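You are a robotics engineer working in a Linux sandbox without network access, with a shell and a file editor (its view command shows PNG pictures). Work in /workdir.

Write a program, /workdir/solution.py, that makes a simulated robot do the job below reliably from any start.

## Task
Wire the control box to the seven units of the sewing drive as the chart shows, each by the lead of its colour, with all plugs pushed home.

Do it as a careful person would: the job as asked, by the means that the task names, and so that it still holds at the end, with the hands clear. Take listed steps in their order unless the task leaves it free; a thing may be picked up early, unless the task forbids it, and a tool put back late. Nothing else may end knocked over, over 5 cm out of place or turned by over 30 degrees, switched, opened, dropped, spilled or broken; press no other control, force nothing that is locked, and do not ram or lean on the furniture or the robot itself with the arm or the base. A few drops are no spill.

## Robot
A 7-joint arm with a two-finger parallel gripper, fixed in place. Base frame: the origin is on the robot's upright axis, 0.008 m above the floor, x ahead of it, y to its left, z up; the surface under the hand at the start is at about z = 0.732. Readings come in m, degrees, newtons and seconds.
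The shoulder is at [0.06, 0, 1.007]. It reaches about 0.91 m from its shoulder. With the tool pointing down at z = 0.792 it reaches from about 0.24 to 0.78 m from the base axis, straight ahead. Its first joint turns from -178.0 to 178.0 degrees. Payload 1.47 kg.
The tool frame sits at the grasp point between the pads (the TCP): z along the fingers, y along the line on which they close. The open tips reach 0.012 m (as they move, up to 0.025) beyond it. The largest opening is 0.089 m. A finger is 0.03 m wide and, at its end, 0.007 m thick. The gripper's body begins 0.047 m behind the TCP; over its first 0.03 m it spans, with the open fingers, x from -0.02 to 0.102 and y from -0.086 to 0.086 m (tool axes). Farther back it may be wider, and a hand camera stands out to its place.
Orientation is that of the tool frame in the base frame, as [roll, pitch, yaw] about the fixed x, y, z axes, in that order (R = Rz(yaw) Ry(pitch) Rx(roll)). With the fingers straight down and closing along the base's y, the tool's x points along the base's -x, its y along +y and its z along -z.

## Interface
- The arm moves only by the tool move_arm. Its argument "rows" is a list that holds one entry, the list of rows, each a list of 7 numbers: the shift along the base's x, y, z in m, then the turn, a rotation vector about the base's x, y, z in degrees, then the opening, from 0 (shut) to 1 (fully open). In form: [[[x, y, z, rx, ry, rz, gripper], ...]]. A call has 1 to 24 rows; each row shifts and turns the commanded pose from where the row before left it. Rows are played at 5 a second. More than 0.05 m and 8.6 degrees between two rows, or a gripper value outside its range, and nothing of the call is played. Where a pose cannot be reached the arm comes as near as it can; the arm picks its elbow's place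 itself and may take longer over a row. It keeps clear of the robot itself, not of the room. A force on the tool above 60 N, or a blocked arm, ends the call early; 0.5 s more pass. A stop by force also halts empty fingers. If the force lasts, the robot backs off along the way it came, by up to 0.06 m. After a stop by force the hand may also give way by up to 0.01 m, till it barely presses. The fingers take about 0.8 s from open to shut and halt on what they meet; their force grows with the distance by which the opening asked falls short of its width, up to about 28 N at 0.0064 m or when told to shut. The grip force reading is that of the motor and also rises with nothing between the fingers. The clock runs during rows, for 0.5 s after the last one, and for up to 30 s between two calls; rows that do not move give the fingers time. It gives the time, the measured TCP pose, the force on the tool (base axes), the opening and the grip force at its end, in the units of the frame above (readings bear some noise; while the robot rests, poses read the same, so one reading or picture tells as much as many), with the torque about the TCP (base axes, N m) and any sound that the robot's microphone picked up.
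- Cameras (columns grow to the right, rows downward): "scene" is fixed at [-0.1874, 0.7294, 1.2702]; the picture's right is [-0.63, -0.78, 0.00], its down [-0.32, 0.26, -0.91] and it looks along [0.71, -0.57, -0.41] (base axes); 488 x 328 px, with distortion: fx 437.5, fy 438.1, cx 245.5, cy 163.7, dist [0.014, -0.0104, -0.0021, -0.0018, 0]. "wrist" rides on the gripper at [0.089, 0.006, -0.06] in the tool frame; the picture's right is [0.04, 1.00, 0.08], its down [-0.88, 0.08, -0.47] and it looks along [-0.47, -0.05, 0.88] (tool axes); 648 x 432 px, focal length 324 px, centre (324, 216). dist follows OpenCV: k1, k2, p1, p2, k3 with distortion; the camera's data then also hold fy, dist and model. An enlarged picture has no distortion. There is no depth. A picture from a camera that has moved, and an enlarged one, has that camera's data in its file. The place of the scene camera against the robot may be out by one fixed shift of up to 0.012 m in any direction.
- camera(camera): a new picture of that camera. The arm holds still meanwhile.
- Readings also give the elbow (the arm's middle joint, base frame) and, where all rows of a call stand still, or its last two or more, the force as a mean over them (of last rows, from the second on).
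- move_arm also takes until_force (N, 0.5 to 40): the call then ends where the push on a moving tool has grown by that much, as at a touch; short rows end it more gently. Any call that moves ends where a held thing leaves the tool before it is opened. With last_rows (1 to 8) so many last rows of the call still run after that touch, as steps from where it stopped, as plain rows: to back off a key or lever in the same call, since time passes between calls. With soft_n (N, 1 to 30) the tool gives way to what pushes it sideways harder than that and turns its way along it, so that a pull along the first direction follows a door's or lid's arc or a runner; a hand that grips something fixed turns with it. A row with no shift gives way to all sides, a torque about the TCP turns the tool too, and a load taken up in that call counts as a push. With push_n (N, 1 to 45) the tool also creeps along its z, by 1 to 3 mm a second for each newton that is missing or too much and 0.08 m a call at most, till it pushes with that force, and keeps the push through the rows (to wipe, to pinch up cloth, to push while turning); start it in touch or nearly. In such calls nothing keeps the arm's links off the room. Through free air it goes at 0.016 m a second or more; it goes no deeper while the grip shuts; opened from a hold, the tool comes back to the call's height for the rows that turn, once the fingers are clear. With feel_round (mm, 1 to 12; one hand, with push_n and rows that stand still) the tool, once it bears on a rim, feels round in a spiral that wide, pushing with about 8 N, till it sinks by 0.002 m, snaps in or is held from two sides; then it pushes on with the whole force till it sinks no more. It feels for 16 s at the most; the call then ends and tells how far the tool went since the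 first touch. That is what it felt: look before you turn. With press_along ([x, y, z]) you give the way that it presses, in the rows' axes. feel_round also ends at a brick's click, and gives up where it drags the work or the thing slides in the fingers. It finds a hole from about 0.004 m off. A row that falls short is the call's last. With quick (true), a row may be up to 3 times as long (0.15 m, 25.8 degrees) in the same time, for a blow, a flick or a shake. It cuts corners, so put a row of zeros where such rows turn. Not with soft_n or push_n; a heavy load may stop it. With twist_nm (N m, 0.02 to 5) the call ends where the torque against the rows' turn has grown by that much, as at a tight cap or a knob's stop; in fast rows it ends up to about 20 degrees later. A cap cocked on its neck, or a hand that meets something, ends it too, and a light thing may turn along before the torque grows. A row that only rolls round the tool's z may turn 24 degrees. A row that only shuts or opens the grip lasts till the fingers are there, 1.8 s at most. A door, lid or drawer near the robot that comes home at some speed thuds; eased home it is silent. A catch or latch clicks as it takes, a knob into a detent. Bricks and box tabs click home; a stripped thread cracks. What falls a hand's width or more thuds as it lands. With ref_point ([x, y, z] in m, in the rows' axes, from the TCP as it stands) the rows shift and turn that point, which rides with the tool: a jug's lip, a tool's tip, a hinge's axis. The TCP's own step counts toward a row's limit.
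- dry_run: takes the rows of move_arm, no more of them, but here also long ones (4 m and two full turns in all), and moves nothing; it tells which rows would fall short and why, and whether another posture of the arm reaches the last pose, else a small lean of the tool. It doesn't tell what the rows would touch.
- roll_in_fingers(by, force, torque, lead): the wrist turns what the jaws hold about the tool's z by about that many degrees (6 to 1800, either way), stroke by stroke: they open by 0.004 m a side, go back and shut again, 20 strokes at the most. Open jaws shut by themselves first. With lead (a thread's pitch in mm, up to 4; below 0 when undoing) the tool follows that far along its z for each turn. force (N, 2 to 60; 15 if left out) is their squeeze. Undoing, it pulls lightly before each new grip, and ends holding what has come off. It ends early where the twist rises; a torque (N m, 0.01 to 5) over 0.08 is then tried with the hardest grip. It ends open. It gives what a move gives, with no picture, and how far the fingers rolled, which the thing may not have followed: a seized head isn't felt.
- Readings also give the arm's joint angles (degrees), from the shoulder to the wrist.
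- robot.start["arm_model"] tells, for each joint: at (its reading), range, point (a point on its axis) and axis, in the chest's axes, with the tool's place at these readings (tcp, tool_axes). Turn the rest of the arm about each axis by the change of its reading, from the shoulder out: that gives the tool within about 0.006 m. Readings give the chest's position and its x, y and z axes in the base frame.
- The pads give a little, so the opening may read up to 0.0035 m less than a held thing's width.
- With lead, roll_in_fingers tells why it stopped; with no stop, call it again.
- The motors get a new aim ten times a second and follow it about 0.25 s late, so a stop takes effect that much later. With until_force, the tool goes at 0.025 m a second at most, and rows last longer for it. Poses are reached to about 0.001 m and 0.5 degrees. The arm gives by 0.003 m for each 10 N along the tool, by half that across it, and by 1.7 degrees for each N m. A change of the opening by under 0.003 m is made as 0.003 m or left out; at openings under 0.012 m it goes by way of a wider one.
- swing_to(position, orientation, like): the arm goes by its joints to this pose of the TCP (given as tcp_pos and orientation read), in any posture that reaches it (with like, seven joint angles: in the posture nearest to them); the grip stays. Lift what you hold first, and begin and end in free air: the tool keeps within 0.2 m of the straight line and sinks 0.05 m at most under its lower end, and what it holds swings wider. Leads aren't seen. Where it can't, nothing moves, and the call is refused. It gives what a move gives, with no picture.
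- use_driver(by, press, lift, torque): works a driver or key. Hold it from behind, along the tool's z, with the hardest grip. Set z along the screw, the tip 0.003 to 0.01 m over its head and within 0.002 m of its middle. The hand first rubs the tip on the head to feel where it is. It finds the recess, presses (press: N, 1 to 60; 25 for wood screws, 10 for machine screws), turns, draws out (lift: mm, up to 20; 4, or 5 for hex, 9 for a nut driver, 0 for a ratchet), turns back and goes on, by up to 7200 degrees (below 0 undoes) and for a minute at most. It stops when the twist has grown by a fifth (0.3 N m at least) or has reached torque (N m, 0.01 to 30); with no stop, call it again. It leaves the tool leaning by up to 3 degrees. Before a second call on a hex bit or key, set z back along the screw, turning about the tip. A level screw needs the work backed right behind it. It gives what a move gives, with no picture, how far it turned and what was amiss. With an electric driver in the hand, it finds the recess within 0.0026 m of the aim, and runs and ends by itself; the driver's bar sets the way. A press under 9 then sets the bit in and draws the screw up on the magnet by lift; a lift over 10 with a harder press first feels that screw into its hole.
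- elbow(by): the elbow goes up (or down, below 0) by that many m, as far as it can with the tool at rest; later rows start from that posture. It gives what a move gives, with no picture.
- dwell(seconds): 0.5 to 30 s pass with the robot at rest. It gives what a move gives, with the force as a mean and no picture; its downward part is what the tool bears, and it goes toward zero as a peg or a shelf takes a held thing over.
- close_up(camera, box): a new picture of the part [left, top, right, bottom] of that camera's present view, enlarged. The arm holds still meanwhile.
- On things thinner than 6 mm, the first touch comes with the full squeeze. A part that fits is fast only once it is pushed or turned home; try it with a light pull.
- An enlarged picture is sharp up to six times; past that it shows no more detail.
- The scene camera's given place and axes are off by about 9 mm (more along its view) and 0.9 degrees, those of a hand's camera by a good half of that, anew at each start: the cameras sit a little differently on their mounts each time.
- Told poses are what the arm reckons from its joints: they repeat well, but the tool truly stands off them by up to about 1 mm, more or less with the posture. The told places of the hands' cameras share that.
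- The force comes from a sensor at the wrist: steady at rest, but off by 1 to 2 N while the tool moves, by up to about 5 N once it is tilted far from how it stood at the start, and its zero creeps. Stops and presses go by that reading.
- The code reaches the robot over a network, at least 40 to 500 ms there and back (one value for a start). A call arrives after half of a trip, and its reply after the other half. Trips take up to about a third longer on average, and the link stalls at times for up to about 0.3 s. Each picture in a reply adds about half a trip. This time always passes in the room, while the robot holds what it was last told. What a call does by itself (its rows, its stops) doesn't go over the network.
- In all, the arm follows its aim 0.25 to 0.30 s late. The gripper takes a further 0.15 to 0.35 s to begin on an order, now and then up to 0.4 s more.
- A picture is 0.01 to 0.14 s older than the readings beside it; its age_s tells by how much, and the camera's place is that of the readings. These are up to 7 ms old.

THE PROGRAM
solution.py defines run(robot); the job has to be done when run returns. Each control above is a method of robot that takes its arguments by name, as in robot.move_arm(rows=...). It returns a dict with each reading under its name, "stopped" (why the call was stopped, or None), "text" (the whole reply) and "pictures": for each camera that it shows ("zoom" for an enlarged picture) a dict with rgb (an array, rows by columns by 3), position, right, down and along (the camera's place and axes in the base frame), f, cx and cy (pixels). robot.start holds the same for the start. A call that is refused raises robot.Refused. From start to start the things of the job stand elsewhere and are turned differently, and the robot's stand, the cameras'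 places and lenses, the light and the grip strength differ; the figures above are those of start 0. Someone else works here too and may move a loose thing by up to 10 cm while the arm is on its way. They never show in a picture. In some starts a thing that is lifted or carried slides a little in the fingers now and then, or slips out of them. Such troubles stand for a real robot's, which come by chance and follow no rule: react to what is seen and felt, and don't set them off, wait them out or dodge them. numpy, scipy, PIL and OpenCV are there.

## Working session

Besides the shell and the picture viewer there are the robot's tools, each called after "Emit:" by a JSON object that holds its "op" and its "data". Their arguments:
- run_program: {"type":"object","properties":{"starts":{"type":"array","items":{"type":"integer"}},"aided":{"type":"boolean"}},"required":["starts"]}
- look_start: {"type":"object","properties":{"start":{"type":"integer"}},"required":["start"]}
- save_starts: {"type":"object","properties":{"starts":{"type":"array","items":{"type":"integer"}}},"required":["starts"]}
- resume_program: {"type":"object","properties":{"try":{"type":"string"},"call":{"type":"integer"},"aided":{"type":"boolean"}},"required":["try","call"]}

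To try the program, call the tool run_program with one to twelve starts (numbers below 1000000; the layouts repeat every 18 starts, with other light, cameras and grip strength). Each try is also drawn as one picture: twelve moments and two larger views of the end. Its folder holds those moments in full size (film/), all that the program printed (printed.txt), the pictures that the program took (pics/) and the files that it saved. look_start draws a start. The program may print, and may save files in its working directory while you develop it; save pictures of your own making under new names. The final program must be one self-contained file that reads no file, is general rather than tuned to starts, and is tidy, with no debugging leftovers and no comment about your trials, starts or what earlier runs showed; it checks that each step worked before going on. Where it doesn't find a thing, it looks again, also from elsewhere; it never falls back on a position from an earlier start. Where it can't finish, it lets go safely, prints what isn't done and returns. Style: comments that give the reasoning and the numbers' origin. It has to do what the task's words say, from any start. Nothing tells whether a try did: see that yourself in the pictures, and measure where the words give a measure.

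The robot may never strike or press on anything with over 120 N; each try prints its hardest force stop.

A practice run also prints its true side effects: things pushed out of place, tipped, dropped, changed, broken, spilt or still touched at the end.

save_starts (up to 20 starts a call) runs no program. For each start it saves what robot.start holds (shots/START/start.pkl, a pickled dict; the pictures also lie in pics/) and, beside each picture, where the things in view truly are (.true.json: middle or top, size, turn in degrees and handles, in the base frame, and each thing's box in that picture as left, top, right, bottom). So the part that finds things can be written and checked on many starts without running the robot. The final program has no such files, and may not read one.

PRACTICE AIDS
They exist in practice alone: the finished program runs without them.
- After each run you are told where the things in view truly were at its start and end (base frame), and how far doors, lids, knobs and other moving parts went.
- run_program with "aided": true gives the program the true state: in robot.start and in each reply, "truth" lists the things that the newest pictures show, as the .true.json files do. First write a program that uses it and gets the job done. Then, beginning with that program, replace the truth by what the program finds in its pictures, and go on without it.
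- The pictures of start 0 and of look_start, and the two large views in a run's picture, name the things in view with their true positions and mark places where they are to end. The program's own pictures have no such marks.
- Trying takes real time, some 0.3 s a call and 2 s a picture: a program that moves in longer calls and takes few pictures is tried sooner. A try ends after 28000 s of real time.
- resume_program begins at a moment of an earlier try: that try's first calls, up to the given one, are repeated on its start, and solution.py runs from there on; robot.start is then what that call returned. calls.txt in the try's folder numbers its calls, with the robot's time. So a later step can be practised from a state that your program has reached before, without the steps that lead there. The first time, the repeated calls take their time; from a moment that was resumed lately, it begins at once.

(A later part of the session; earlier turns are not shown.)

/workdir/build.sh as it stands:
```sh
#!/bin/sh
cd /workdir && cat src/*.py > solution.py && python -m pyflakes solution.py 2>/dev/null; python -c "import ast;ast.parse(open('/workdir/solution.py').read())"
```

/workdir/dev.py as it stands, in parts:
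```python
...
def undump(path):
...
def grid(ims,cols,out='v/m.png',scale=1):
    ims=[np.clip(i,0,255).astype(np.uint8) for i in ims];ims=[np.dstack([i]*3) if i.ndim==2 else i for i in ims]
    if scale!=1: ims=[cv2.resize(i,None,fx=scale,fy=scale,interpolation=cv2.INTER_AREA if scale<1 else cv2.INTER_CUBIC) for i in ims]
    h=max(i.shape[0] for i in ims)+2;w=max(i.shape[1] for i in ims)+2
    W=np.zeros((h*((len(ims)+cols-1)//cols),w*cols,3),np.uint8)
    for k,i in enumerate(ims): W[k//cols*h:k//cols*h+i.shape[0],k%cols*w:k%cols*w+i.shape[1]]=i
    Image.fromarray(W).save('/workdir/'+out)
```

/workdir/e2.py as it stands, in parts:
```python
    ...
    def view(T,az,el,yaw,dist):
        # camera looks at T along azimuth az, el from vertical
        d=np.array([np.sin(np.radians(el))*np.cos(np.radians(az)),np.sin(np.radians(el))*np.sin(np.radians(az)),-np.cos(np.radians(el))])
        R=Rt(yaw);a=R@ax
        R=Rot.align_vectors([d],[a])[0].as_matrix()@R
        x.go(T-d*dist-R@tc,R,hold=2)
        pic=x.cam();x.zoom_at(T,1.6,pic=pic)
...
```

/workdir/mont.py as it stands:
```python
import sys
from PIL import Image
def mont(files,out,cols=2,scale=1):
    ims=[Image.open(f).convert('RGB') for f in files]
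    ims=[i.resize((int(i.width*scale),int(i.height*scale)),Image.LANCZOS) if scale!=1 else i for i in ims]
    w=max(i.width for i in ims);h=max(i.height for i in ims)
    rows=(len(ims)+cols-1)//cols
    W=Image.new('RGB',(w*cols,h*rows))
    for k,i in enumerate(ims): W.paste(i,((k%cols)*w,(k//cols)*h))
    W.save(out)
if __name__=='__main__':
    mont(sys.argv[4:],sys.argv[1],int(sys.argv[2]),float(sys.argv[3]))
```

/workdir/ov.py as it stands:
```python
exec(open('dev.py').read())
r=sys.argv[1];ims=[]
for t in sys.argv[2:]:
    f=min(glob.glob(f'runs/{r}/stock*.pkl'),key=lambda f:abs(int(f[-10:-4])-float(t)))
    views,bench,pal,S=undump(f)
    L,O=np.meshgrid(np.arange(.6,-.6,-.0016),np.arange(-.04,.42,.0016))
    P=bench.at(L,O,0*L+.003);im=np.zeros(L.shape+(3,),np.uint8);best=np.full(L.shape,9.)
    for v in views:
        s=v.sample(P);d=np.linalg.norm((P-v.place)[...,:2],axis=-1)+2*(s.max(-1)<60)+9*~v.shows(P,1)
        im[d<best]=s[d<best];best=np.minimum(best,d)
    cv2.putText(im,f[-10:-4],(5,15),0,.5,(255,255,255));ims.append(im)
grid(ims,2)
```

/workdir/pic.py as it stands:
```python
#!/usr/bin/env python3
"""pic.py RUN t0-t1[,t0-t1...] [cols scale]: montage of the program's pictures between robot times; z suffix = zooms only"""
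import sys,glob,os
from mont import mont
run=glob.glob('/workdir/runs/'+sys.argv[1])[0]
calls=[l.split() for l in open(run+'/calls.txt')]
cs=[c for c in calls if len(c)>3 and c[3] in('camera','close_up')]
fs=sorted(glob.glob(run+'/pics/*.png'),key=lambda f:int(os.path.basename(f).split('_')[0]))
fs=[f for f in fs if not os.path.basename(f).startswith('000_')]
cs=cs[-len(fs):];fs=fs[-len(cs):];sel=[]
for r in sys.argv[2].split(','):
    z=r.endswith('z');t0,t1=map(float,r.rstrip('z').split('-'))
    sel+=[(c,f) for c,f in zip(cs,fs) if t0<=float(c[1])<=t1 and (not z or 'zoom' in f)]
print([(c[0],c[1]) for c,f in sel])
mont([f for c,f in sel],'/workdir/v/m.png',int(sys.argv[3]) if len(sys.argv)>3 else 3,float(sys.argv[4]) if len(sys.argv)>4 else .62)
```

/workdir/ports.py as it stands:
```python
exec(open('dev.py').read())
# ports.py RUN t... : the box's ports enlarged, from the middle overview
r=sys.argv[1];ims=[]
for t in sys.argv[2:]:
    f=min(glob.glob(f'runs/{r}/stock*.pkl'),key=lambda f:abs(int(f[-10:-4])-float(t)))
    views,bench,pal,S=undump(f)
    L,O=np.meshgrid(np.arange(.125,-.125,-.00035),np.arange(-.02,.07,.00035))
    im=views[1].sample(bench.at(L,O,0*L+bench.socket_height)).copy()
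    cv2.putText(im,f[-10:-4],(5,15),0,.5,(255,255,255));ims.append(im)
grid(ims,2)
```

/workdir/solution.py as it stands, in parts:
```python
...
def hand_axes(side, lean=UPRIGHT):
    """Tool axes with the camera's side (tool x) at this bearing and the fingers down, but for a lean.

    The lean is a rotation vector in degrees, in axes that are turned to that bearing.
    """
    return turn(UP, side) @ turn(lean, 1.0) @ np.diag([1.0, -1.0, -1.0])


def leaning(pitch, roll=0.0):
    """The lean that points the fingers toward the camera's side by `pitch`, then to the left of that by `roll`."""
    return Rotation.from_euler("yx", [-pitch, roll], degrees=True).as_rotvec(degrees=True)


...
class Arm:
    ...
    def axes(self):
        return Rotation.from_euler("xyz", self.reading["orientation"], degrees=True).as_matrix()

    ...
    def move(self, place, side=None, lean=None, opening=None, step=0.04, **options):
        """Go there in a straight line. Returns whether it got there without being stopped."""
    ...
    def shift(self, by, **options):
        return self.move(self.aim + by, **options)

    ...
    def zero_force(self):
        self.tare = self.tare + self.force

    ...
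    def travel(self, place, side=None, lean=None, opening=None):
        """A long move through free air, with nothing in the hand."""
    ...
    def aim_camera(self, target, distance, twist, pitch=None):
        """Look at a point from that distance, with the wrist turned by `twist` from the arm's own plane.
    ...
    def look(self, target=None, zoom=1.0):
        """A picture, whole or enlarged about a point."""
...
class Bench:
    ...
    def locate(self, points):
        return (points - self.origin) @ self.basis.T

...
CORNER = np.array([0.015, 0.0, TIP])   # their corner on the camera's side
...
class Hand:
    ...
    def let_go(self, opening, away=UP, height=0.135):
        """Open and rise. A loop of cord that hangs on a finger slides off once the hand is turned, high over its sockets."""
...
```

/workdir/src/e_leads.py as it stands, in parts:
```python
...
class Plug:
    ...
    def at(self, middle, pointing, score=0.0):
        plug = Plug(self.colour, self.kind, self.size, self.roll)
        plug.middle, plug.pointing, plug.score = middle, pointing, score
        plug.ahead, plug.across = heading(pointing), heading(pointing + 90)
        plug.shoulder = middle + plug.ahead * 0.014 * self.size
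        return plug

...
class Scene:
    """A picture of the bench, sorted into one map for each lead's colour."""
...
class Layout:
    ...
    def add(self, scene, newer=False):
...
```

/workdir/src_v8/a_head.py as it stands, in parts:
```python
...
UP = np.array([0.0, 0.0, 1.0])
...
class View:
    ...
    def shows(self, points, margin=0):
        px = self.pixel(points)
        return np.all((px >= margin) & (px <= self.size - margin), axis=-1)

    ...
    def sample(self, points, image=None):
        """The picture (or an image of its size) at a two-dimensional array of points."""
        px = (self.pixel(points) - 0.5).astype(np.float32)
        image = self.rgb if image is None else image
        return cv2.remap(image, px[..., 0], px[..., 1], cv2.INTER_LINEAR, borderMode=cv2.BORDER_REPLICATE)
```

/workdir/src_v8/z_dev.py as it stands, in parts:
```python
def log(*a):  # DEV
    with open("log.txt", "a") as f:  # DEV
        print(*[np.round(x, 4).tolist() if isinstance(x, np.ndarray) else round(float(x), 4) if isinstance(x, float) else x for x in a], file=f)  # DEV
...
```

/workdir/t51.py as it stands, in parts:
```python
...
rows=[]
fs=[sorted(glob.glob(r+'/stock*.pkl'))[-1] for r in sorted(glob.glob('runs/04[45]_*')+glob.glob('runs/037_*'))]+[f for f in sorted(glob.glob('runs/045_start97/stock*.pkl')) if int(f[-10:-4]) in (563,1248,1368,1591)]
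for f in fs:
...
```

```bash
cd /workdir && awk '$1=="mv" && $2>188 && $2<262' runs/045_start105/log.txt | sed "s/{'stops so far.*//; s/'stops so.*//" | cut -c1-250 | head -60; python3 ports.py 045_start105 226 271 313 336; grep -B3 -A3 thud runs/037_start60/log.txt | cut -c1-220
```

```text
    mv 188.4 [0.5332, 0.0475, 0.8133] [-180.0, -5.8, 1.9] F [-4.3, -0.1, 0.1] M [-0.01, -0.04, -0.01] w 0.0108 [24, 12, -18, 132, 7, 30, -1]   
    mv 189.4 [0.5337, 0.0477, 0.8133] [-180.0, -5.6, 1.9] F [-5.6, 0.0, -0.2] M [-0.03, 0.03, -0.01] w 0.0108 [24, 13, -18, 132, 7, 31, -1]   
    mv 190.4 [0.5337, 0.0477, 0.8133] [-180.0, -5.6, 1.9] F [-5.6, -0.1, -0.3] M [-0.02, 0.03, -0.01] w 0.0108 [24, 13, -18, 132, 7, 31, -1]   
    mv 191.5 [0.5339, 0.0477, 0.8133] [-180.0, -5.5, 1.9] F [-6.5, -0.2, 0.1] M [-0.02, 0.03, -0.01] w 0.0108 [24, 13, -18, 132, 7, 31, -1]   
    mv 192.5 [0.5346, 0.0477, 0.8132] [180.0, -5.4, 1.9] F [-8.8, -0.3, 1.2] M [-0.02, 0.06, -0.02] w 0.0108 [24, 13, -18, 132, 7, 31, -1]   
    mv 193.5 [0.5351, 0.0481, 0.8133] [-180.0, -5.2, 1.9] F [-10.3, -0.4, 0.7] M [0.0, 0.13, -0.02] w 0.0108 [24, 13, -18, 131, 7, 32, -1]   
    mv 194.5 [0.5356, 0.0481, 0.8132] [180.0, -5.0, 2.0] F [-12.1, 0.2, 1.0] M [0.01, 0.16, 0.01] w 0.0108 [24, 13, -18, 131, 7, 32, -1]   
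    mv 195.5 [0.5361, 0.0483, 0.8131] [-180.0, -4.8, 2.0] F [-14.4, 0.4, 0.5] M [-0.02, 0.19, 0.01] w 0.0108 [24, 13, -18, 130, 7, 32, -1]   
    mv 196.4 [0.5446, 0.0485, 0.8164] [-180.0, -6.1, 1.9] F [-0.3, 0.7, 0.1] M [0.01, -0.04, -0.01] w 0.0029 [24, 14, -18, 130, 7, 31, -1]  stopped in row 2: the held thing left the tool; th 
    mv 197.8 [0.5445, 0.0485, 0.8166] [-180.0, -6.1, 1.9] F [-0.5, 0.3, -0.4] M [-0.04, -0.07, -0.01] w 0.0188 [24, 14, -18, 130, 7, 31, -1]   
    mv 198.9 [0.5445, 0.0485, 0.8166] [-180.0, -6.1, 1.9] F [-0.5, 0.3, -0.4] M [-0.04, -0.07, -0.01] w 0.0188 [24, 14, -18, 130, 7, 31, -1]   
    mv 200.7 [0.5112, 0.0478, 0.812] [-180.0, -6.1, 1.9] F [0.2, 0.1, -0.3] M [0.0, 0.03, -0.01] w 0.0188 [25, 9, -19, 137, 5, 28, 1]   
    mv 202.1 [0.5113, 0.0478, 0.812] [-180.0, -6.1, 1.9] F [0.3, -0.1, -0.3] M [0.02, 0.03, -0.01] w 0.008 [25, 9, -19, 137, 5, 28, 1]   
    mv 203.1 [0.5123, 0.0472, 0.812] [-180.0, -6.1, 1.9] F [0.1, -0.1, -0.5] M [0.01, 0.0, 0.0] w 0.008 [25, 9, -19, 137, 5, 28, 1]   
    mv 204.1 [0.5136, 0.0471, 0.8118] [-180.0, -6.1, 1.9] F [0.0, 0.1, -0.3] M [-0.01, -0.01, 0.0] w 0.008 [25, 9, -19, 137, 5, 28, 0]   
    mv 205.1 [0.5154, 0.0474, 0.812] [-180.0, -6.1, 1.9] F [-0.3, 0.0, -0.3] M [0.0, -0.05, 0.0] w 0.008 [25, 10, -18, 136, 5, 28, 0]   
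    mv 206.1 [0.5172, 0.0476, 0.8119] [-180.0, -6.1, 1.9] F [-0.1, -0.1, -0.3] M [0.02, -0.02, 0.0] w 0.008 [25, 10, -18, 136, 6, 29, 0]   
    mv 207.1 [0.5186, 0.0477, 0.812] [-180.0, -6.1, 1.9] F [-0.2, 0.0, -0.4] M [0.0, -0.04, 0.0] w 0.008 [25, 10, -18, 136, 6, 29, 0]   
    mv 208.1 [0.5199, 0.0478, 0.8118] [-180.0, -6.1, 1.9] F [-0.1, 0.1, -0.3] M [-0.01, -0.03, -0.01] w 0.008 [25, 10, -18, 135, 6, 29, 0]   
    mv 209.2 [0.5214, 0.0478, 0.8119] [-180.0, -6.1, 1.9] F [-0.2, 0.5, -0.4] M [-0.08, -0.04, -0.01] w 0.008 [25, 11, -18, 135, 6, 29, 0]   
    mv 210.3 [0.5233, 0.0487, 0.8123] [-180.0, -6.0, 1.9] F [-0.4, -0.5, -0.1] M [-0.03, -0.04, -0.02] w 0.008 [25, 11, -18, 134, 6, 29, 0]   
    mv 211.7 [0.5233, 0.0489, 0.8126] [-180.0, -6.1, 1.9] F [-0.4, 0.4, 0.7] M [-0.01, -0.05, 0.0] w 0.0 [25, 11, -18, 135, 6, 29, 0]   
    mv 212.7 [0.5247, 0.0485, 0.8127] [-180.0, -6.0, 1.9] F [-0.7, -0.1, 0.5] M [-0.02, -0.04, -0.01] w 0.0 [25, 11, -18, 134, 6, 29, 0]   
    mv 214.1 [0.5246, 0.0485, 0.8127] [-180.0, -6.0, 1.9] F [-0.3, 0.3, -0.3] M [-0.04, -0.06, -0.01] w 0.0188 [25, 11, -18, 134, 6, 29, 0]   
    mv 216.2 [0.5234, 0.0481, 0.8427] [-180.0, -6.1, 1.9] F [-0.4, -0.2, -0.2] M [0.03, -0.06, 0.0] w 0.0188 [25, 7, -19, 134, 3, 34, 2] {'until_force': 5}  
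    mv 218.5 [0.5231, 0.0483, 0.8814] [-180.0, -6.1, 1.9] F [-0.2, 0.1, -0.7] M [-0.02, -0.04, -0.02] w 0.0188 [25, 2, -19, 132, 0, 40, 4] {'until_force': 5}  
    mv 219.5 [0.5232, 0.0483, 0.9056] [-179.9, -0.1, 1.9] F [0.1, 0.0, -0.6] M [0.0, 0.01, 0.0] w 0.0188 [25, 3, -19, 124, 2, 53, 3]   
    mv 221.9 [0.3484, -0.1813, 1.0292] [-179.9, -24.7, -27.5] F [0.1, -0.3, -0.4] M [0.02, -0.01, -0.01] w 0.0887 [-3, -53, -24, 153, -26, 54, 16]   
    mv 224.2 [0.3288, 0.0951, 1.0293] [179.7, -24.8, 16.3] F [0.0, 0.0, -0.7] M [-0.01, -0.06, -0.03] w 0.0887 [26, -63, -4, 160, -8, 59, 10]   
    mv 226.7 [0.3377, 0.3879, 1.029] [-179.9, -24.9, 48.8] F [-0.2, -0.1, -0.4] M [0.03, -0.04, -0.03] w 0.0887 [46, -18, 9, 134, 0, 39, 6]   
    mv 232.1 [0.535, 0.047, 0.9089] [-180.0, -7.0, 2.1] F [-0.5, 0.5, -0.3] M [-0.08, -0.08, -0.02] w 0.0199 [19, 1, -13, 128, 0, 44, 4]   
    mv 233.3 [0.5314, 0.0476, 0.8342] [-180.0, -7.0, 2.1] F [-0.1, 0.2, -0.3] M [-0.02, -0.02, -0.01] w 0.0199 [18, 8, -12, 133, 2, 32, 2]   
    mv 235.1 [0.5346, 0.0476, 0.8084] [-180.0, -7.0, 2.1] F [-0.3, -0.2, -0.5] M [0.03, -0.06, -0.01] w 0.0199 [18, 12, -12, 133, 4, 28, 1] {'until_force': 5}  
    mv 236.7 [0.5344, 0.048, 0.8097] [-180.0, -7.0, 2.2] F [-0.4, 1.2, -0.5] M [0.02, -0.02, 0.05] w 0.0104 [18, 12, -12, 133, 4, 28, 1]   
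    mv 237.7 [0.5233, 0.0466, 0.8102] [179.9, -7.3, 2.1] F [0.3, -0.1, 1.8] M [0.02, -0.08, 0.0] w 0.0 [18, 10, -12, 136, 4, 27, 1] {'until_force': 20} stopped in row 1: the held thing left the tool; th 
    mv 238.7 [0.5236, 0.0459, 0.8112] [179.9, -7.3, 2.1] F [-0.3, 0.2, -0.3] M [-0.02, -0.05, -0.01] w 0.0 [18, 10, -12, 136, 3, 27, 1]   
    mv 240.3 [0.5237, 0.046, 0.8112] [179.9, -7.3, 2.1] F [0.2, -0.1, 0.0] M [0.02, 0.03, 0.0] w 0.0199 [18, 10, -12, 136, 3, 27, 1]   
    mv 241.5 [0.5108, 0.0463, 0.8115] [-180.0, -7.3, 2.1] F [0.0, 0.0, -0.3] M [0.0, -0.01, 0.0] w 0.0199 [18, 8, -12, 138, 3, 26, 2]   
    mv 242.9 [0.5108, 0.0463, 0.8115] [-180.0, -7.3, 2.1] F [0.0, 0.0, -0.3] M [0.01, -0.01, -0.01] w 0.008 [18, 8, -12, 138, 3, 26, 2]   
    mv 243.9 [0.5117, 0.0458, 0.8112] [-180.0, -7.3, 2.1] F [0.2, -0.1, -0.2] M [0.02, 0.02, 0.0] w 0.008 [18, 8, -12, 138, 3, 26, 2]   
    mv 244.9 [0.5132, 0.0459, 0.8113] [179.9, -7.3, 2.1] F [0.0, -0.1, -0.4] M [0.02, -0.01, 0.0] w 0.008 [18, 9, -12, 138, 3, 26, 2]   
    mv 245.9 [0.5162, 0.0455, 0.8115] [-180.0, -7.3, 2.1] F [0.2, -0.3, -0.5] M [0.05, 0.02, 0.0] w 0.008 [18, 9, -12, 137, 3, 26, 2]   
    mv 246.9 [0.5169, 0.0448, 0.8112] [-180.0, -7.3, 2.1] F [0.3, -0.1, -0.4] M [0.02, 0.04, 0.0] w 0.008 [18, 9, -12, 137, 3, 27, 2]   
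    mv 247.9 [0.5181, 0.0448, 0.8115] [179.9, -7.3, 2.1] F [-0.2, -0.2, -0.5] M [0.04, -0.03, 0.0] w 0.008 [18, 9, -12, 137, 3, 27, 2]   
    mv 249.0 [0.5193, 0.0451, 0.8114] [179.9, -7.3, 2.1] F [-0.2, 0.0, -0.5] M [0.0, -0.03, -0.01] w 0.008 [18, 10, -12, 137, 3, 27, 1]   
    mv 250.0 [0.5214, 0.0453, 0.8114] [179.9, -7.3, 2.1] F [-0.1, 0.0, -0.4] M [0.0, -0.01, 0.0] w 0.008 [18, 10, -12, 136, 3, 27, 1]   
    mv 251.0 [0.5225, 0.0454, 0.8113] [179.9, -7.3, 2.1] F [0.1, -0.2, -0.3] M [0.03, 0.01, 0.0] w 0.008 [18, 10, -12, 136, 3, 27, 1]   
    mv 252.4 [0.5225, 0.0454, 0.8113] [179.9, -7.3, 2.1] F [0.0, -0.2, -0.3] M [0.03, 0.0, 0.0] w 0.0 [18, 10, -12, 136, 3, 27, 1]   
    mv 253.4 [0.5242, 0.0456, 0.8114] [179.9, -7.3, 2.1] F [-0.4, -0.2, -0.3] M [0.03, -0.07, 0.0] w 0.0 [18, 10, -12, 136, 3, 27, 1]   
    mv 254.8 [0.5242, 0.0456, 0.8113] [179.9, -7.3, 2.1] F [-0.7, -0.5, -0.9] M [0.08, -0.12, 0.01] w 0.0199 [18, 10, -12, 136, 3, 27, 1]   
    mv 256.9 [0.5227, 0.0448, 0.8414] [179.9, -7.3, 2.1] F [-0.3, -0.2, -0.3] M [0.04, -0.05, 0.0] w 0.0199 [18, 6, -12, 135, 1, 32, 3] {'until_force': 5}  
    mv 259.3 [0.5224, 0.0451, 0.8813] [179.9, -7.3, 2.1] F [-0.7, -0.2, -0.4] M [0.04, -0.1, -0.01] w 0.0199 [18, 1, -12, 133, 0, 39, 4] {'until_force': 5}  
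    mv 260.5 [0.5222, 0.0448, 0.9064] [-179.9, 0.2, 1.9] F [-0.3, -0.1, -0.5] M [0.01, -0.04, -0.01] w 0.0199 [18, 3, -12, 124, 1, 53, 3]   
    mv 1384.7 [0.4557, 0.3166, 0.8576] [180.0, -7.0, 117.5] F [0.0, 1.0, -1.6] M [0.19, 0.04, 0.04] w 0.0253 [45, 14, -9, 119, 13, 47, -90] {'until_force': 5} stopped in row 2: the force on the tool changed by 
SNAG [-0.2, 1.7, -1.4]
    mv 1385.9 [0.4559, 0.3161, 0.8564] [180.0, -6.9, 117.5] F [0.0, 0.8, -1.0] M [0.17, 0.03, 0.03] w 0.0253 [45, 14, -9, 119, 13, 47, -90]   
    mv 1388.3 [0.4638, 0.3482, 0.8583] [180.0, -6.9, 117.4] F [0.0, -1.0, 0.0] M [0.11, 0.01, 0.0] w 0.0253 [46, 19, -8, 112, 12, 48, -87] {'until_force': 8}  {'heard': 'thud'}
    mv 1395.9 [0.4641, 0.3484, 1.0204] [180.0, -6.9, 117.4] F [0.0, -0.7, -0.4] M [0.12, 0.0, -0.01] w 0.0253 [45, 10, -8, 97, 8, 72, -82] {'until_force': 5}  
    mv 1397.3 [0.4638, 0.3485, 1.0193] [-179.8, -0.1, 117.3] F [0.0, -0.7, -0.4] M [0.1, -0.01, -0.01] w 0.0253 [47, 11, -7, 95, 2, 74, -78]   
    mv 1400.6 [0.1813, 0.5188, 1.0158] [180.0, -26.1, 70.8] F [0.2, -1.1, -0.1] M [0.19, 0.01, 0.02] w 0.089 [60, -7, 17, 126, -2, 35, 8]   
```

View /workdir/v/m.png

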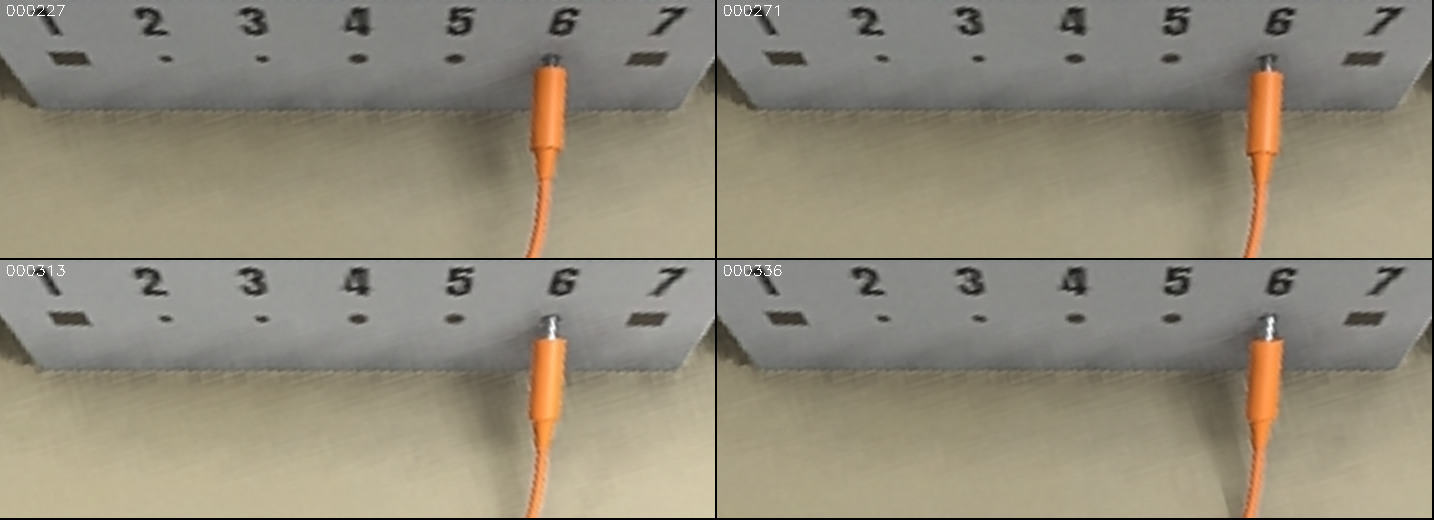

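```bash
cd /workdir && cat > snapf2.py <<'EOF'
import re,glob,numpy as np,collections
allr=[]
for d in sorted(glob.glob('runs/0[2-9][0-9]_start*')):
    if d[5:8] not in('021','022','025','034','037','044','045') and int(d[5:8])<46: continue
    try: L=open(d+'/log.txt').read().split('=====')[1:]
    except: continue
    res=collections.defaultdict(list)
    for blk in L:
        c=blk.split('\n')[0].split()[-1]
        for line in blk.split('\n'):
            if line.startswith('profile') and 'S' in line:
                st=re.findall(r'(-?[\d.]+):(-?\d+)\([^)]*\)(S?)',line)
                k=[i for i,s in enumerate(st) if s[2]][0]
                res[{'blue':'F','purple':'F','green':'J','yellow':'J'}.get(c,'B')].append((c[0],max(int(s[1]) for s in st[:k+1])));break
    m=max((v for r in res.values() for _,v in r),default=0)
    allr.append((m,d[5:],{k:' '.join(f'{a}{b}' for a,b in sorted(v)) for k,v in sorted(res.items())}))
for r in sorted(allr,key=lambda r:-r[0])[:22]: print(r)
print(sorted(r[0] for r in allr))
EOF
python3 snapf2.py
```

```text
(36, '045_start97', {'B': 'o19 o28 r18 r27 r36 w19 w20', 'F': 'b15 b21 p19 p22', 'J': 'g20 g25 y22 y31'})
(34, '022_start5', {'B': 'o21 o24 r18 r21 w19 w20', 'F': 'b16 b34 p14 p18', 'J': 'g19 g20 y18 y28'})
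(34, '044_start79', {'B': 'o22 o25 r20 r32 r34 w19 w21', 'F': 'b16 b19 p15 p22', 'J': 'g19 g20 y20 y21'})
(31, '021_start3', {'B': 'o14 o19 r19 r20 w21 w21', 'F': 'b18 b19 p17 p22', 'J': 'g19 g24 y22 y31'})
(31, '021_start4', {'B': 'o15 o21 r17 r21 w20 w23', 'F': 'b14 b22 p13 p15', 'J': 'g21 g22 y26 y31'})
(31, '037_start60', {'B': 'o4 o11 r4 r8 w9 w18', 'F': 'b10 b16 p12 p31', 'J': 'g9 g14 y10 y11'})
(30, '021_start12', {'B': 'o9 o11 r13 r17 w16 w17', 'F': 'b18 b30 p13 p21', 'J': 'g11 g14 y11 y27'})
(30, '021_start2', {'B': 'o16 o17 r15 r18 w15 w16', 'F': 'b11 b17 p14 p15', 'J': 'g15 g18 y14 y30'})
(30, '022_start3', {'B': 'o14 o20 r20 r20 w20 w23', 'F': 'b14 b16 p17 p20', 'J': 'g18 g19 y21 y30'})
(30, '044_start78', {'B': 'o15 o17 r17 r17 w14 w17', 'F': 'b14 b15', 'J': 'g13 g30 y18 y18'})
(29, '021_start5', {'B': 'o21 o23 r20 r21 w19 w22', 'F': 'b15 b19 p21 p22', 'J': 'g19 g21 y19 y29'})
(29, '022_start14', {'B': 'o18 o25 r18 r19 w21 w22', 'F': 'b17 b19 p20 p26', 'J': 'g24 g29 y0 y18'})
(29, '045_start107', {'B': 'o14 o29 r17 r17 w14 w15', 'F': 'b13 b15 p12 p14', 'J': 'g16 g17 y15 y16'})
(28, '021_start7', {'B': 'o20 o24 r20 r24 w19 w19', 'F': 'b23 b24 p17 p18', 'J': 'g21 g25 y27 y28'})
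(27, '025_start25', {'B': 'o16 o16 r16 r18 r19 r20 r20 r20 r20 r20 r21 r21 r21 r21 r22 r22 r22 r23 r23 r25 r25 r25 r26 r27', 'J': 'g18 g20'})
(27, '037_start61', {'B': 'o4 o4 r5 r27 w5 w5', 'F': 'b5 b5 p5 p10', 'J': 'g5 g5 y5'})
(26, '034_start36', {'B': 'o20 o26 r18 r21 w17 w19', 'F': 'b17 b17 p19 p22', 'J': 'g20 g23 y20 y20'})
(26, '034_start43', {'B': 'o5 o8 r5 r13 w4 w8', 'F': 'b5 b6 p6 p7', 'J': 'g6 g9 y8 y26'})
(26, '045_start94', {'B': 'o20 o26 r18 r20 w18 w22', 'F': 'b17 b18 p19 p20', 'J': 'g19 g20 y18 y21'})
(25, '022_start15', {'B': 'o19 o22 r18 r20 w16 w19', 'F': 'b18 p-1 p16', 'J': 'g21 g24 y-1 y25'})
(25, '034_start41', {'B': 'o18 o25 r21 r22 w19 w20', 'F': 'b15 b22 p16 p17', 'J': 'g19 g20 y23 y23'})
(25, '037_start66', {'B': 'o5 o5 o13 r14 r15 w6 w15', 'F': 'b11 b11 p14 p18', 'J': 'g14 g15 y19 y25'})
[5, 6, 7, 8, 9, 9, 9, 9, 9, 10, 11, 11, 11, 11, 11, 11, 11, 12, 12, 13, 13, 14, 14, 14, 15, 15, 15, 15, 15, 15, 18, 18, 18, 19, 19, 19, 19, 19, 20, 20, 20, 21, 21, 21, 21, 21, 21, 21, 22, 22, 22, 22, 22, 22, 22, 23, 23, 23, 24, 25, 25, 25, 25, 26, 26, 26, 27, 27, 28, 29, 29, 29, 30, 30, 30, 30, 31, 31, 31, 34, 34, 36]
```

```bash
cd /workdir && cat > t53.py <<'EOF'
exec(open('dev.py').read())
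ims=[]
for r in ('021_start7','034_start43','037_start61','044_start79','045_start97'):
    fs=sorted(glob.glob(f'runs/{r}/stock*.pkl'))
    t=[float(l.split()[1]) for l in open(f'runs/{r}/log.txt') if l.startswith('=====') and 'port 4' in l and 'unit' not in l][0]
    for f in (min(fs,key=lambda f:abs(int(f[-10:-4])-t)),fs[-1]):
        views,bench,pal,S=undump(f)
        L,O=np.meshgrid(np.arange(.2,-.1,-.0004),np.arange(-.02,.06,.0004))
        im=views[1].sample(bench.at(L,O,0*L+.0435)).copy()
        cv2.putText(im,r+' '+f[-10:-4],(5,15),0,.5,(255,255,255));ims.append(im)
grid(ims,2)
EOF
python3 t53.py
```

```text
(no output)
```

View /workdir/v/m.png

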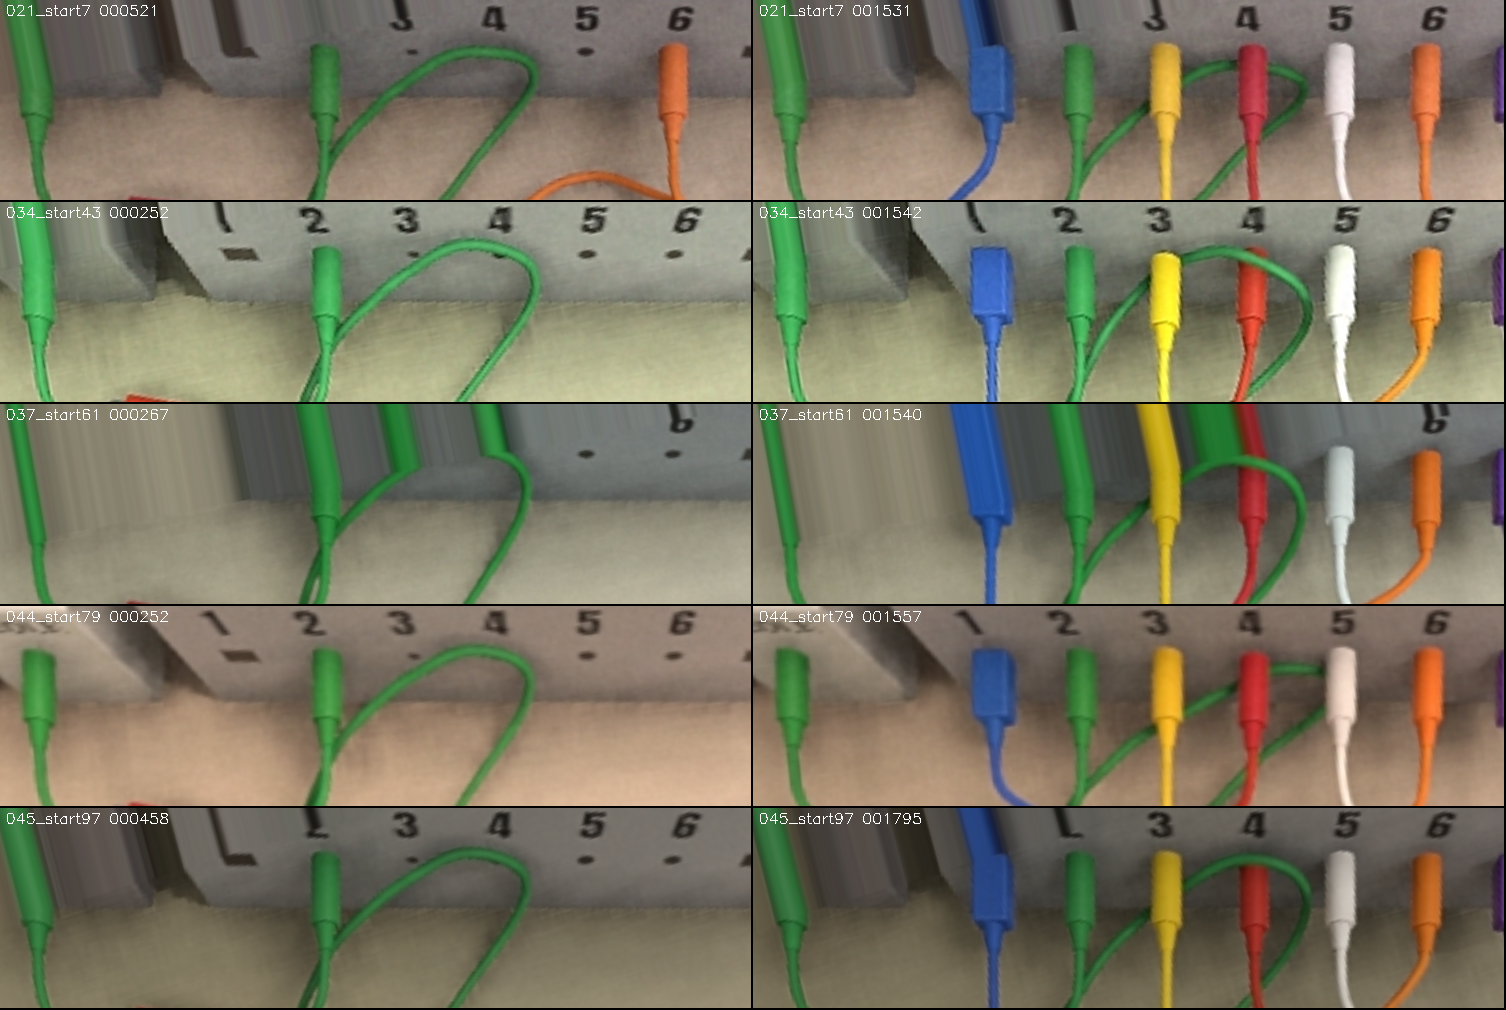

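```bash
cd /workdir; cat > t54.py <<'EOF'
exec(open('dev.py').read())
ims=[];n=0
for r in sorted(glob.glob('runs/04[45]_*')+glob.glob('runs/03[47]_*')+glob.glob('runs/025_*')):
    fs=sorted(glob.glob(f'{r}/stock*.pkl'));done=set()
    for l in open(f'{r}/log.txt'):
        if not l.startswith('====='): continue
        w=l.split();t=float(w[1]);name=' '.join(w[2:-1])
        if name in done: continue
        done.add(name)
        f=min(fs,key=lambda f:abs(int(f[-10:-4])-t))
        views,bench,pal,S=undump(f);p=[s[1] for s in S if s[0]==name][0]
        vs=[v for v in views if v.shows(p,12)];n+=1
        if not vs: print('unseen',r,name);continue
        v=min(vs,key=lambda v:np.linalg.norm(v.place-p))
        sc=Scene(v,bench,pal)
        A,B=np.meshgrid(np.arange(.008,-.0081,-.001),np.arange(.008,-.0081,-.001))
        P=p-bench.inward*.002+A[...,None]*bench.left+B[...,None]*UP
        a=int((sc.view.sample(P,sc.vivid)>.5)[np.hypot(A,B)<.0081].sum())
        if a>3:
            A,B=np.meshgrid(np.arange(.03,-.03,-.0003),np.arange(-.02,.04,.0003))
            im=v.sample(p+A[...,None]*bench.left-B[...,None]*bench.inward).copy()
            cv2.putText(im,f"{r[5:]} {name[0]}{name[-1]} {a}",(2,15),0,.45,(255,255,255));ims.append(im)
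print(n,len(ims));grid(ims[:35],7)
EOF
time python3 t54.py | cut -c1-70 | awk '/unseen/{u++; s[$3 $NF]++} !/unseen/{print} END{print u; for(k in s) printf "%s:%d ",k,s[k]}'
```

```text
832 5
123
port5:11 port6:6 port7:1 the5:3 the7:45 port2:11 the1:10 port3:21 port4:15 
real	1m23.798s
user	1m10.017s
sys	0m5.110s
```

View /workdir/v/m.png

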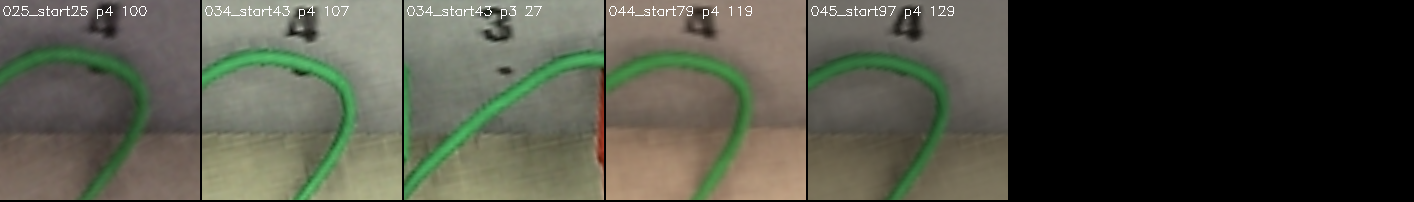

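```bash
cd /workdir && cat resume_tail.py; echo ------; cat resume_body.py; echo -----; cat resume.txt; grep -n "camera" runs/045_start97/calls.txt | awk '$2>245 && $2<253 || $2>450 && $2<460'; grep "camera" runs/044_start79/calls.txt | awk '$2>245 && $2<254'; python3 ov.py 045_start97 136 251 457 1248
```

```text
def run(robot):
    import pickle, glob, json
    RUN, T, COL = min((l.split() for l in open('/workdir/resume.txt') if l.strip()), key=lambda l: abs(float(l[1])-robot.start['time']))
    def conv(o):
        if isinstance(o,list): return [conv(a) for a in o]
        if isinstance(o,dict):
            d={k:conv(a) for k,a in o.items() if k!='__c'}
            if '__c' in o:
                x=object.__new__(globals()[o['__c']]);x.__dict__.update(d);return x
            return d
        return o
    f=min(glob.glob(f'/workdir/runs/{RUN}/stock*.pkl'),key=lambda f:abs(int(f[-10:-4])-float(T)))
    views,bench,pal,S=conv(pickle.load(open(f,'rb')))
    st=pickle.load(open(sorted(glob.glob('/workdir/shots/*/start.pkl'))[0],'rb'))
    now=dict(robot.move_arm(rows=[[[0]*6+[1]]]));now['pictures']=robot.camera(camera='wrist')['pictures'];now['arm_model']=st['arm_model']
    robot.start.update(now)
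    job=Job(robot);arm=job.arm
    arm.side=bearing(arm.place)+wrap(arm.side-bearing(arm.place));arm.note_pose()
    v=views[0];arm.fix=np.concatenate([v.told_axes.T@(v.place-v.told_place),Rotation.from_matrix(v.told_axes.T@v.axes).as_rotvec()])
    job.bench,job.palette=bench,pal
    job.sockets=[Socket(n,p,c,k,np.sign((p-arm.shoulder)@bench.left)) for n,p,c,k,fl in S]
    for s,x in zip(job.sockets,S): s.filled=x[4]
    for a,b in zip(job.sockets[::2],job.sockets[1::2]): a.mate,b.mate=b,a
    job.hand=Hand(arm,bench);job.prepare=lambda:None
    exec(open('/workdir/resume_body.py').read(),{**globals(),**locals()})
------
for s in job.sockets: s.misses = 0 if s.colour == COL else 99
for _ in range(3):
    try:
        if not job.next_step(job.overview()): break
    except Caught as caught:
        job.hand.get_clear(*caught.args)
-----
037_start64 889.1 blue
037_start66 751.5 purple
037_start66 1071.8 purple
037_start64 1776.8 blue
034_start42 1835.5 purple
157:157 246.6 s camera
159:159 249.1 s camera
161:161 251.6 s camera
291:291 452.6 s camera
293:293 455.1 s camera
295:295 457.6 s camera
154 246.7 s camera
156 249.3 s camera
158 251.7 s camera
```

View /workdir/v/m.png

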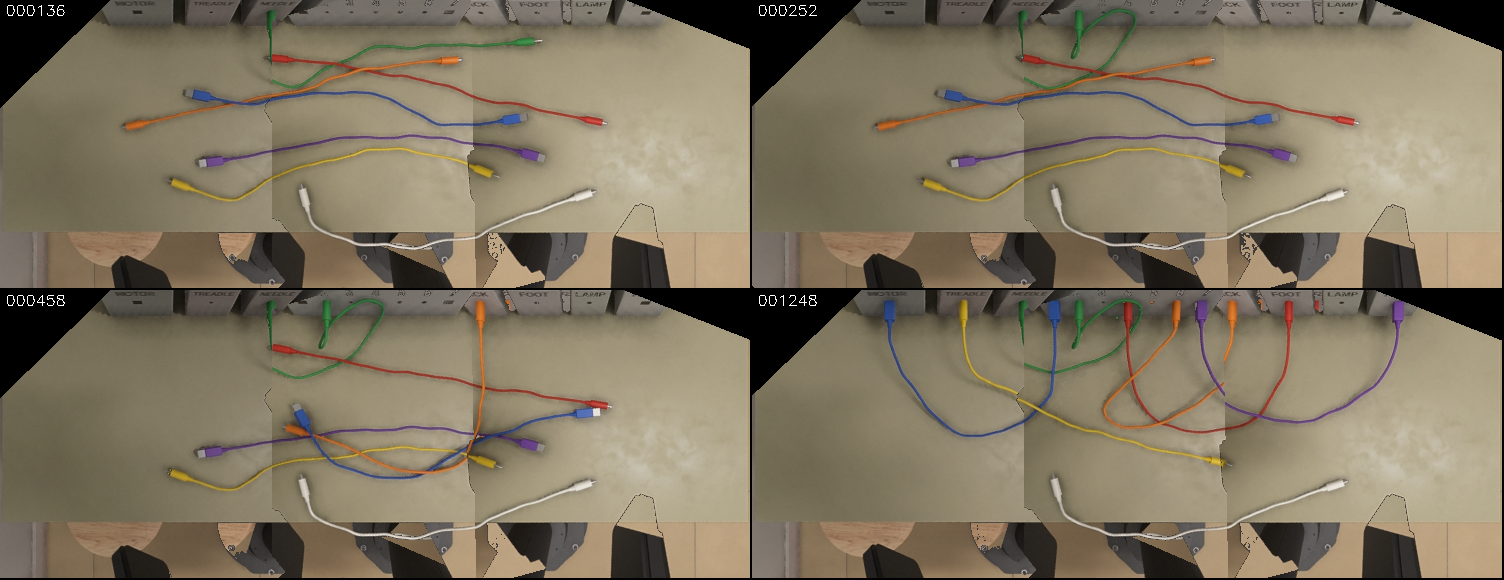

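```bash
cd /workdir && printf "045_start97 251.6 red\n044_start79 251.7 red\n" > resume.txt && cat > resume_body.py <<'EOF'
s=[s for s in job.sockets if s.name=='port 4'][0]
bench.plugged=[bench.locate(x.place)[0] for x in job.sockets if x.filled]
def see():
    arm.aim_camera(s.place - bench.inward * 0.06, 0.3, 0, 10); arm.look(s.place - bench.inward * 0.05,1.8)
see()
lean=leaning(15);axes=hand_axes(bench.facing,lean)
top=s.place+UP*.03-bench.inward*.0015-axes@CORNER
arm.travel(top+UP*.04,bench.facing,lean,0.006)
arm.move(top)
arm.zero_force()
arm.shift(-UP*.062,until_force=4);log('wipe',bench.locate(arm.place+arm.axes@CORNER),arm.force)
arm.engaged=True
arm.shift(-bench.inward*.02,until_force=4)
job.hand.let_go(0.006)
see()
EOF
./build.sh; cat resume_tail.py >> solution.py
```

```text
(no output)
```

Emit:
{"op": "resume_program", "data": {"try": "045_start97", "call": 161, "aided": true}}

```text
start 97: the program ran to its end; ended at 272 s after 13 calls; force stops 0; side effects: none; picture: runs/046_start97/film.png
truly, at the start (base frame, m): blue lead middle [0.497, 0.203, 0.742]; blue plug middle [0.496, 0.456, 0.745], turned -9.0 degrees; blue plug middle [0.491, -0.047, 0.744], turned -167.0 degrees; green lead middle [0.581, 0.18, 0.741]; green plug middle [0.538, 0.435, 0.744], turned 9.0 degrees; green plug middle [0.62, -0.075, 0.744], turned -171.0 degrees; yellow lead middle [0.394, 0.24, 0.741]; yellow plug middle [0.354, 0.481, 0.744], turned -16.0 degrees; yellow plug middle [0.405, -0.008, 0.744], turned 162.0 degrees; red lead middle [0.536, 0.078, 0.741]; red plug middle [0.566, 0.331, 0.745], turned 4.0 degrees; red plug middle [0.498, -0.175, 0.744], turned 172.0 degrees; white lead middle [0.3, 0.068, 0.732]; white plug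 middle [0.346, 0.278, 0.745], turned -71.0 degrees; white plug middle [0.378, -0.166, 0.744], turned -158.0 degrees; orange lead middle [0.516, 0.311, 0.742]
truly, at the end (base frame, m): blue lead middle [0.497, 0.203, 0.742]; blue plug middle [0.496, 0.456, 0.745], turned -9.0 degrees; blue plug middle [0.491, -0.047, 0.744], turned -167.0 degrees; green lead middle [0.566, 0.25, 0.759]; green plug middle [0.604, 0.366, 0.782], turned -86.0 degrees; green plug middle [0.611, 0.251, 0.782], turned -87.0 degrees; yellow lead middle [0.394, 0.24, 0.741]; yellow plug middle [0.354, 0.481, 0.744], turned -16.0 degrees; yellow plug middle [0.405, -0.008, 0.744], turned 162.0 degrees; red lead middle [0.53, 0.078, 0.742]; red plug middle [0.561, 0.332, 0.744], turned -12.0 degrees; red plug middle [0.496, -0.175, 0.744], turned 172.0 degrees; white lead middle [0.3, 0.068, 0.732]; white plug middle [0.346, 0.278, 0.745], turned -71.0 degrees; orange lead middle [0.511, 0.309, 0.743]; orange plug middle [0.444, 0.556, 0.744], turned 16.0 degrees
```

```bash
cd /workdir && cut -c1-200 runs/046_start97/log.txt; python3 pic.py 046_start97 0-999z 2 1
```

```text
    mv 255.0 [0.4892, 0.1689, 0.9726] [179.7, -39.5, 19.3] F [-1.0, 1.0, -0.4] M [-0.09, -0.15, -0.11] w 0.0887 [16, -20, 6, 155, 0, 6, 3]   
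    mv 257.1 [0.6039, 0.1805, 0.871] [-179.8, -15.1, 3.6] F [-0.5, -0.1, -0.5] M [0.02, -0.08, 0.0] w 0.0068 [5, 18, 15, 116, -15, 33, 27]   
    mv 258.1 [0.6038, 0.1807, 0.8313] [-179.8, -15.1, 3.6] F [-0.2, -0.1, -0.2] M [0.02, -0.04, 0.01] w 0.0068 [6, 22, 13, 118, -18, 27, 29]   
    mv 261.4 [0.6035, 0.1811, 0.7693] [-179.8, -15.1, 3.6] F [-0.7, 0.0, 0.4] M [0.01, -0.09, 0.01] w 0.0068 [10, 30, 9, 118, -23, 19, 34] {'until_force': 4}  
wipe [0.0002, 0.0017, 0.0121] [-0.5, 0.1, 0.6]
    mv 263.0 [0.5832, 0.1792, 0.7694] [-179.8, -15.1, 3.6] F [-0.5, 0.4, 0.2] M [-0.06, -0.04, -0.02] w 0.0068 [10, 27, 8, 122, -24, 18, 35] {'until_force': 4}  
    mv 264.0 [0.5834, 0.1791, 0.7695] [-179.8, -15.1, 3.6] F [-0.1, 0.6, 0.3] M [-0.08, 0.0, -0.02] w 0.0068 [10, 27, 8, 122, -24, 18, 35]   
    mv 266.1 [0.5833, 0.1797, 0.7996] [-179.8, -15.1, 3.6] F [-0.3, 0.4, 0.2] M [-0.06, -0.04, -0.03] w 0.0068 [8, 23, 10, 122, -21, 21, 32] {'until_force': 5}  
    mv 269.8 [0.5836, 0.1795, 0.8722] [179.6, -14.8, 3.7] F [-0.1, -0.1, 0.2] M [0.02, -0.01, 0.01] w 0.0068 [6, 14, 14, 120, -15, 32, 27] {'until_force': 5}  
    mv 271.8 [0.489, 0.1684, 0.9728] [179.9, -39.7, 19.0] F [-1.2, 1.2, -0.4] M [-0.12, -0.18, -0.14] w 0.0068 [15, -21, 7, 155, 0, 6, 4]   
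[('165', '255.0'), ('174', '271.9')]
```

View /workdir/v/m.png

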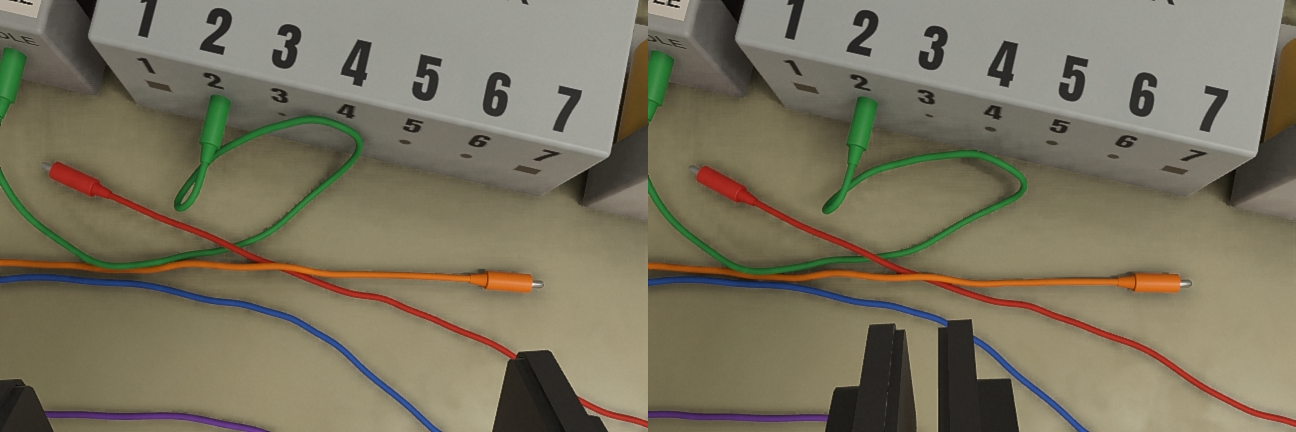

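```bash
cd /workdir && cat > t55.py <<'EOF'
exec(open('dev.py').read())
rs=[];ws=[]
for r in sorted(glob.glob('runs/04[45]_*')+glob.glob('runs/037_*')):
    fs=sorted(glob.glob(f'{r}/stock*.pkl'))
    for f in fs[3],fs[9]:
        views,bench,pal,S=undump(f)
        for n,p,c,k,fl in S:
            vs=[v for v in views if v.shows(p,12)]
            if fl or not vs: continue
            v=min(vs,key=lambda v:np.linalg.norm(v.place-p))
            A,B=np.meshgrid(np.arange(.008,-.0081,-.001),np.arange(.008,-.0081,-.001))
            P=p-bench.inward*.002+A[...,None]*bench.left+B[...,None]*UP
            g=v.sample(P).min(2)[np.hypot(A,B)<.0081].astype(float)
            rs.append(np.percentile(g,90)/np.percentile(g,50))
    views,bench,pal,S=undump(fs[-1])
    for n,p,c,k,fl in S:
        if c=='white':
            for v in views:
                if v.shows(p,12): ws.append(round(float(v.sample((p-bench.inward*.015)[None,None]).min())/v.sample((p+bench.left*.013+UP*.003)[None,None]).min(),2))
print(np.percentile(rs,[50,90,99,100]));print(sorted(ws))
EOF
python3 t55.py
```

```text
[1.04   1.3814 1.5524 1.6897]
[np.float64(1.29), np.float64(1.5), np.float64(1.51), np.float64(1.52), np.float64(1.52), np.float64(1.54), np.float64(1.56), np.float64(1.61), np.float64(1.65), np.float64(1.67), np.float64(1.69), np.float64(1.7), np.float64(1.7), np.float64(1.72), np.float64(1.74), np.float64(1.74), np.float64(1.75), np.float64(1.77), np.float64(1.77), np.float64(1.77), np.float64(1.77), np.float64(1.77), np.float64(1.77), np.float64(1.78), np.float64(1.79), np.float64(1.8), np.float64(1.8), np.float64(1.81), np.float64(1.81), np.float64(1.81), np.float64(1.83), np.float64(1.84), np.float64(1.84), np.float64(1.88), np.float64(1.92), np.float64(1.94), np.float64(1.96), np.float64(1.97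), np.float64(1.97), np.float64(1.99), np.float64(1.99), np.float64(2.0), np.float64(2.01), np.float64(2.01), np.float64(2.01), np.float64(2.03), np.float64(2.04), np.float64(2.04), np.float64(2.08), np.float64(2.09), np.float64(2.1), np.float64(2.11), np.float64(2.12), np.float64(2.13), np.float64(2.15), np.float64(2.16), np.float64(2.16), np.float64(2.16), np.float64(2.17), np.float64(2.18), np.float64(2.18), np.float64(2.19), np.float64(2.19), np.float64(2.19), np.float64(2.19), np.float64(2.2), np.float64(2.21), np.float64(2.21), np.float64(2.24), np.float64(2.28), np.float64(2.28), np.float64(2.28), np.float64(2.29), np.float64(2.32), np.float64(2.35), np.float64(2.37), np.float64(2.38), np.float64(2.45)]
```

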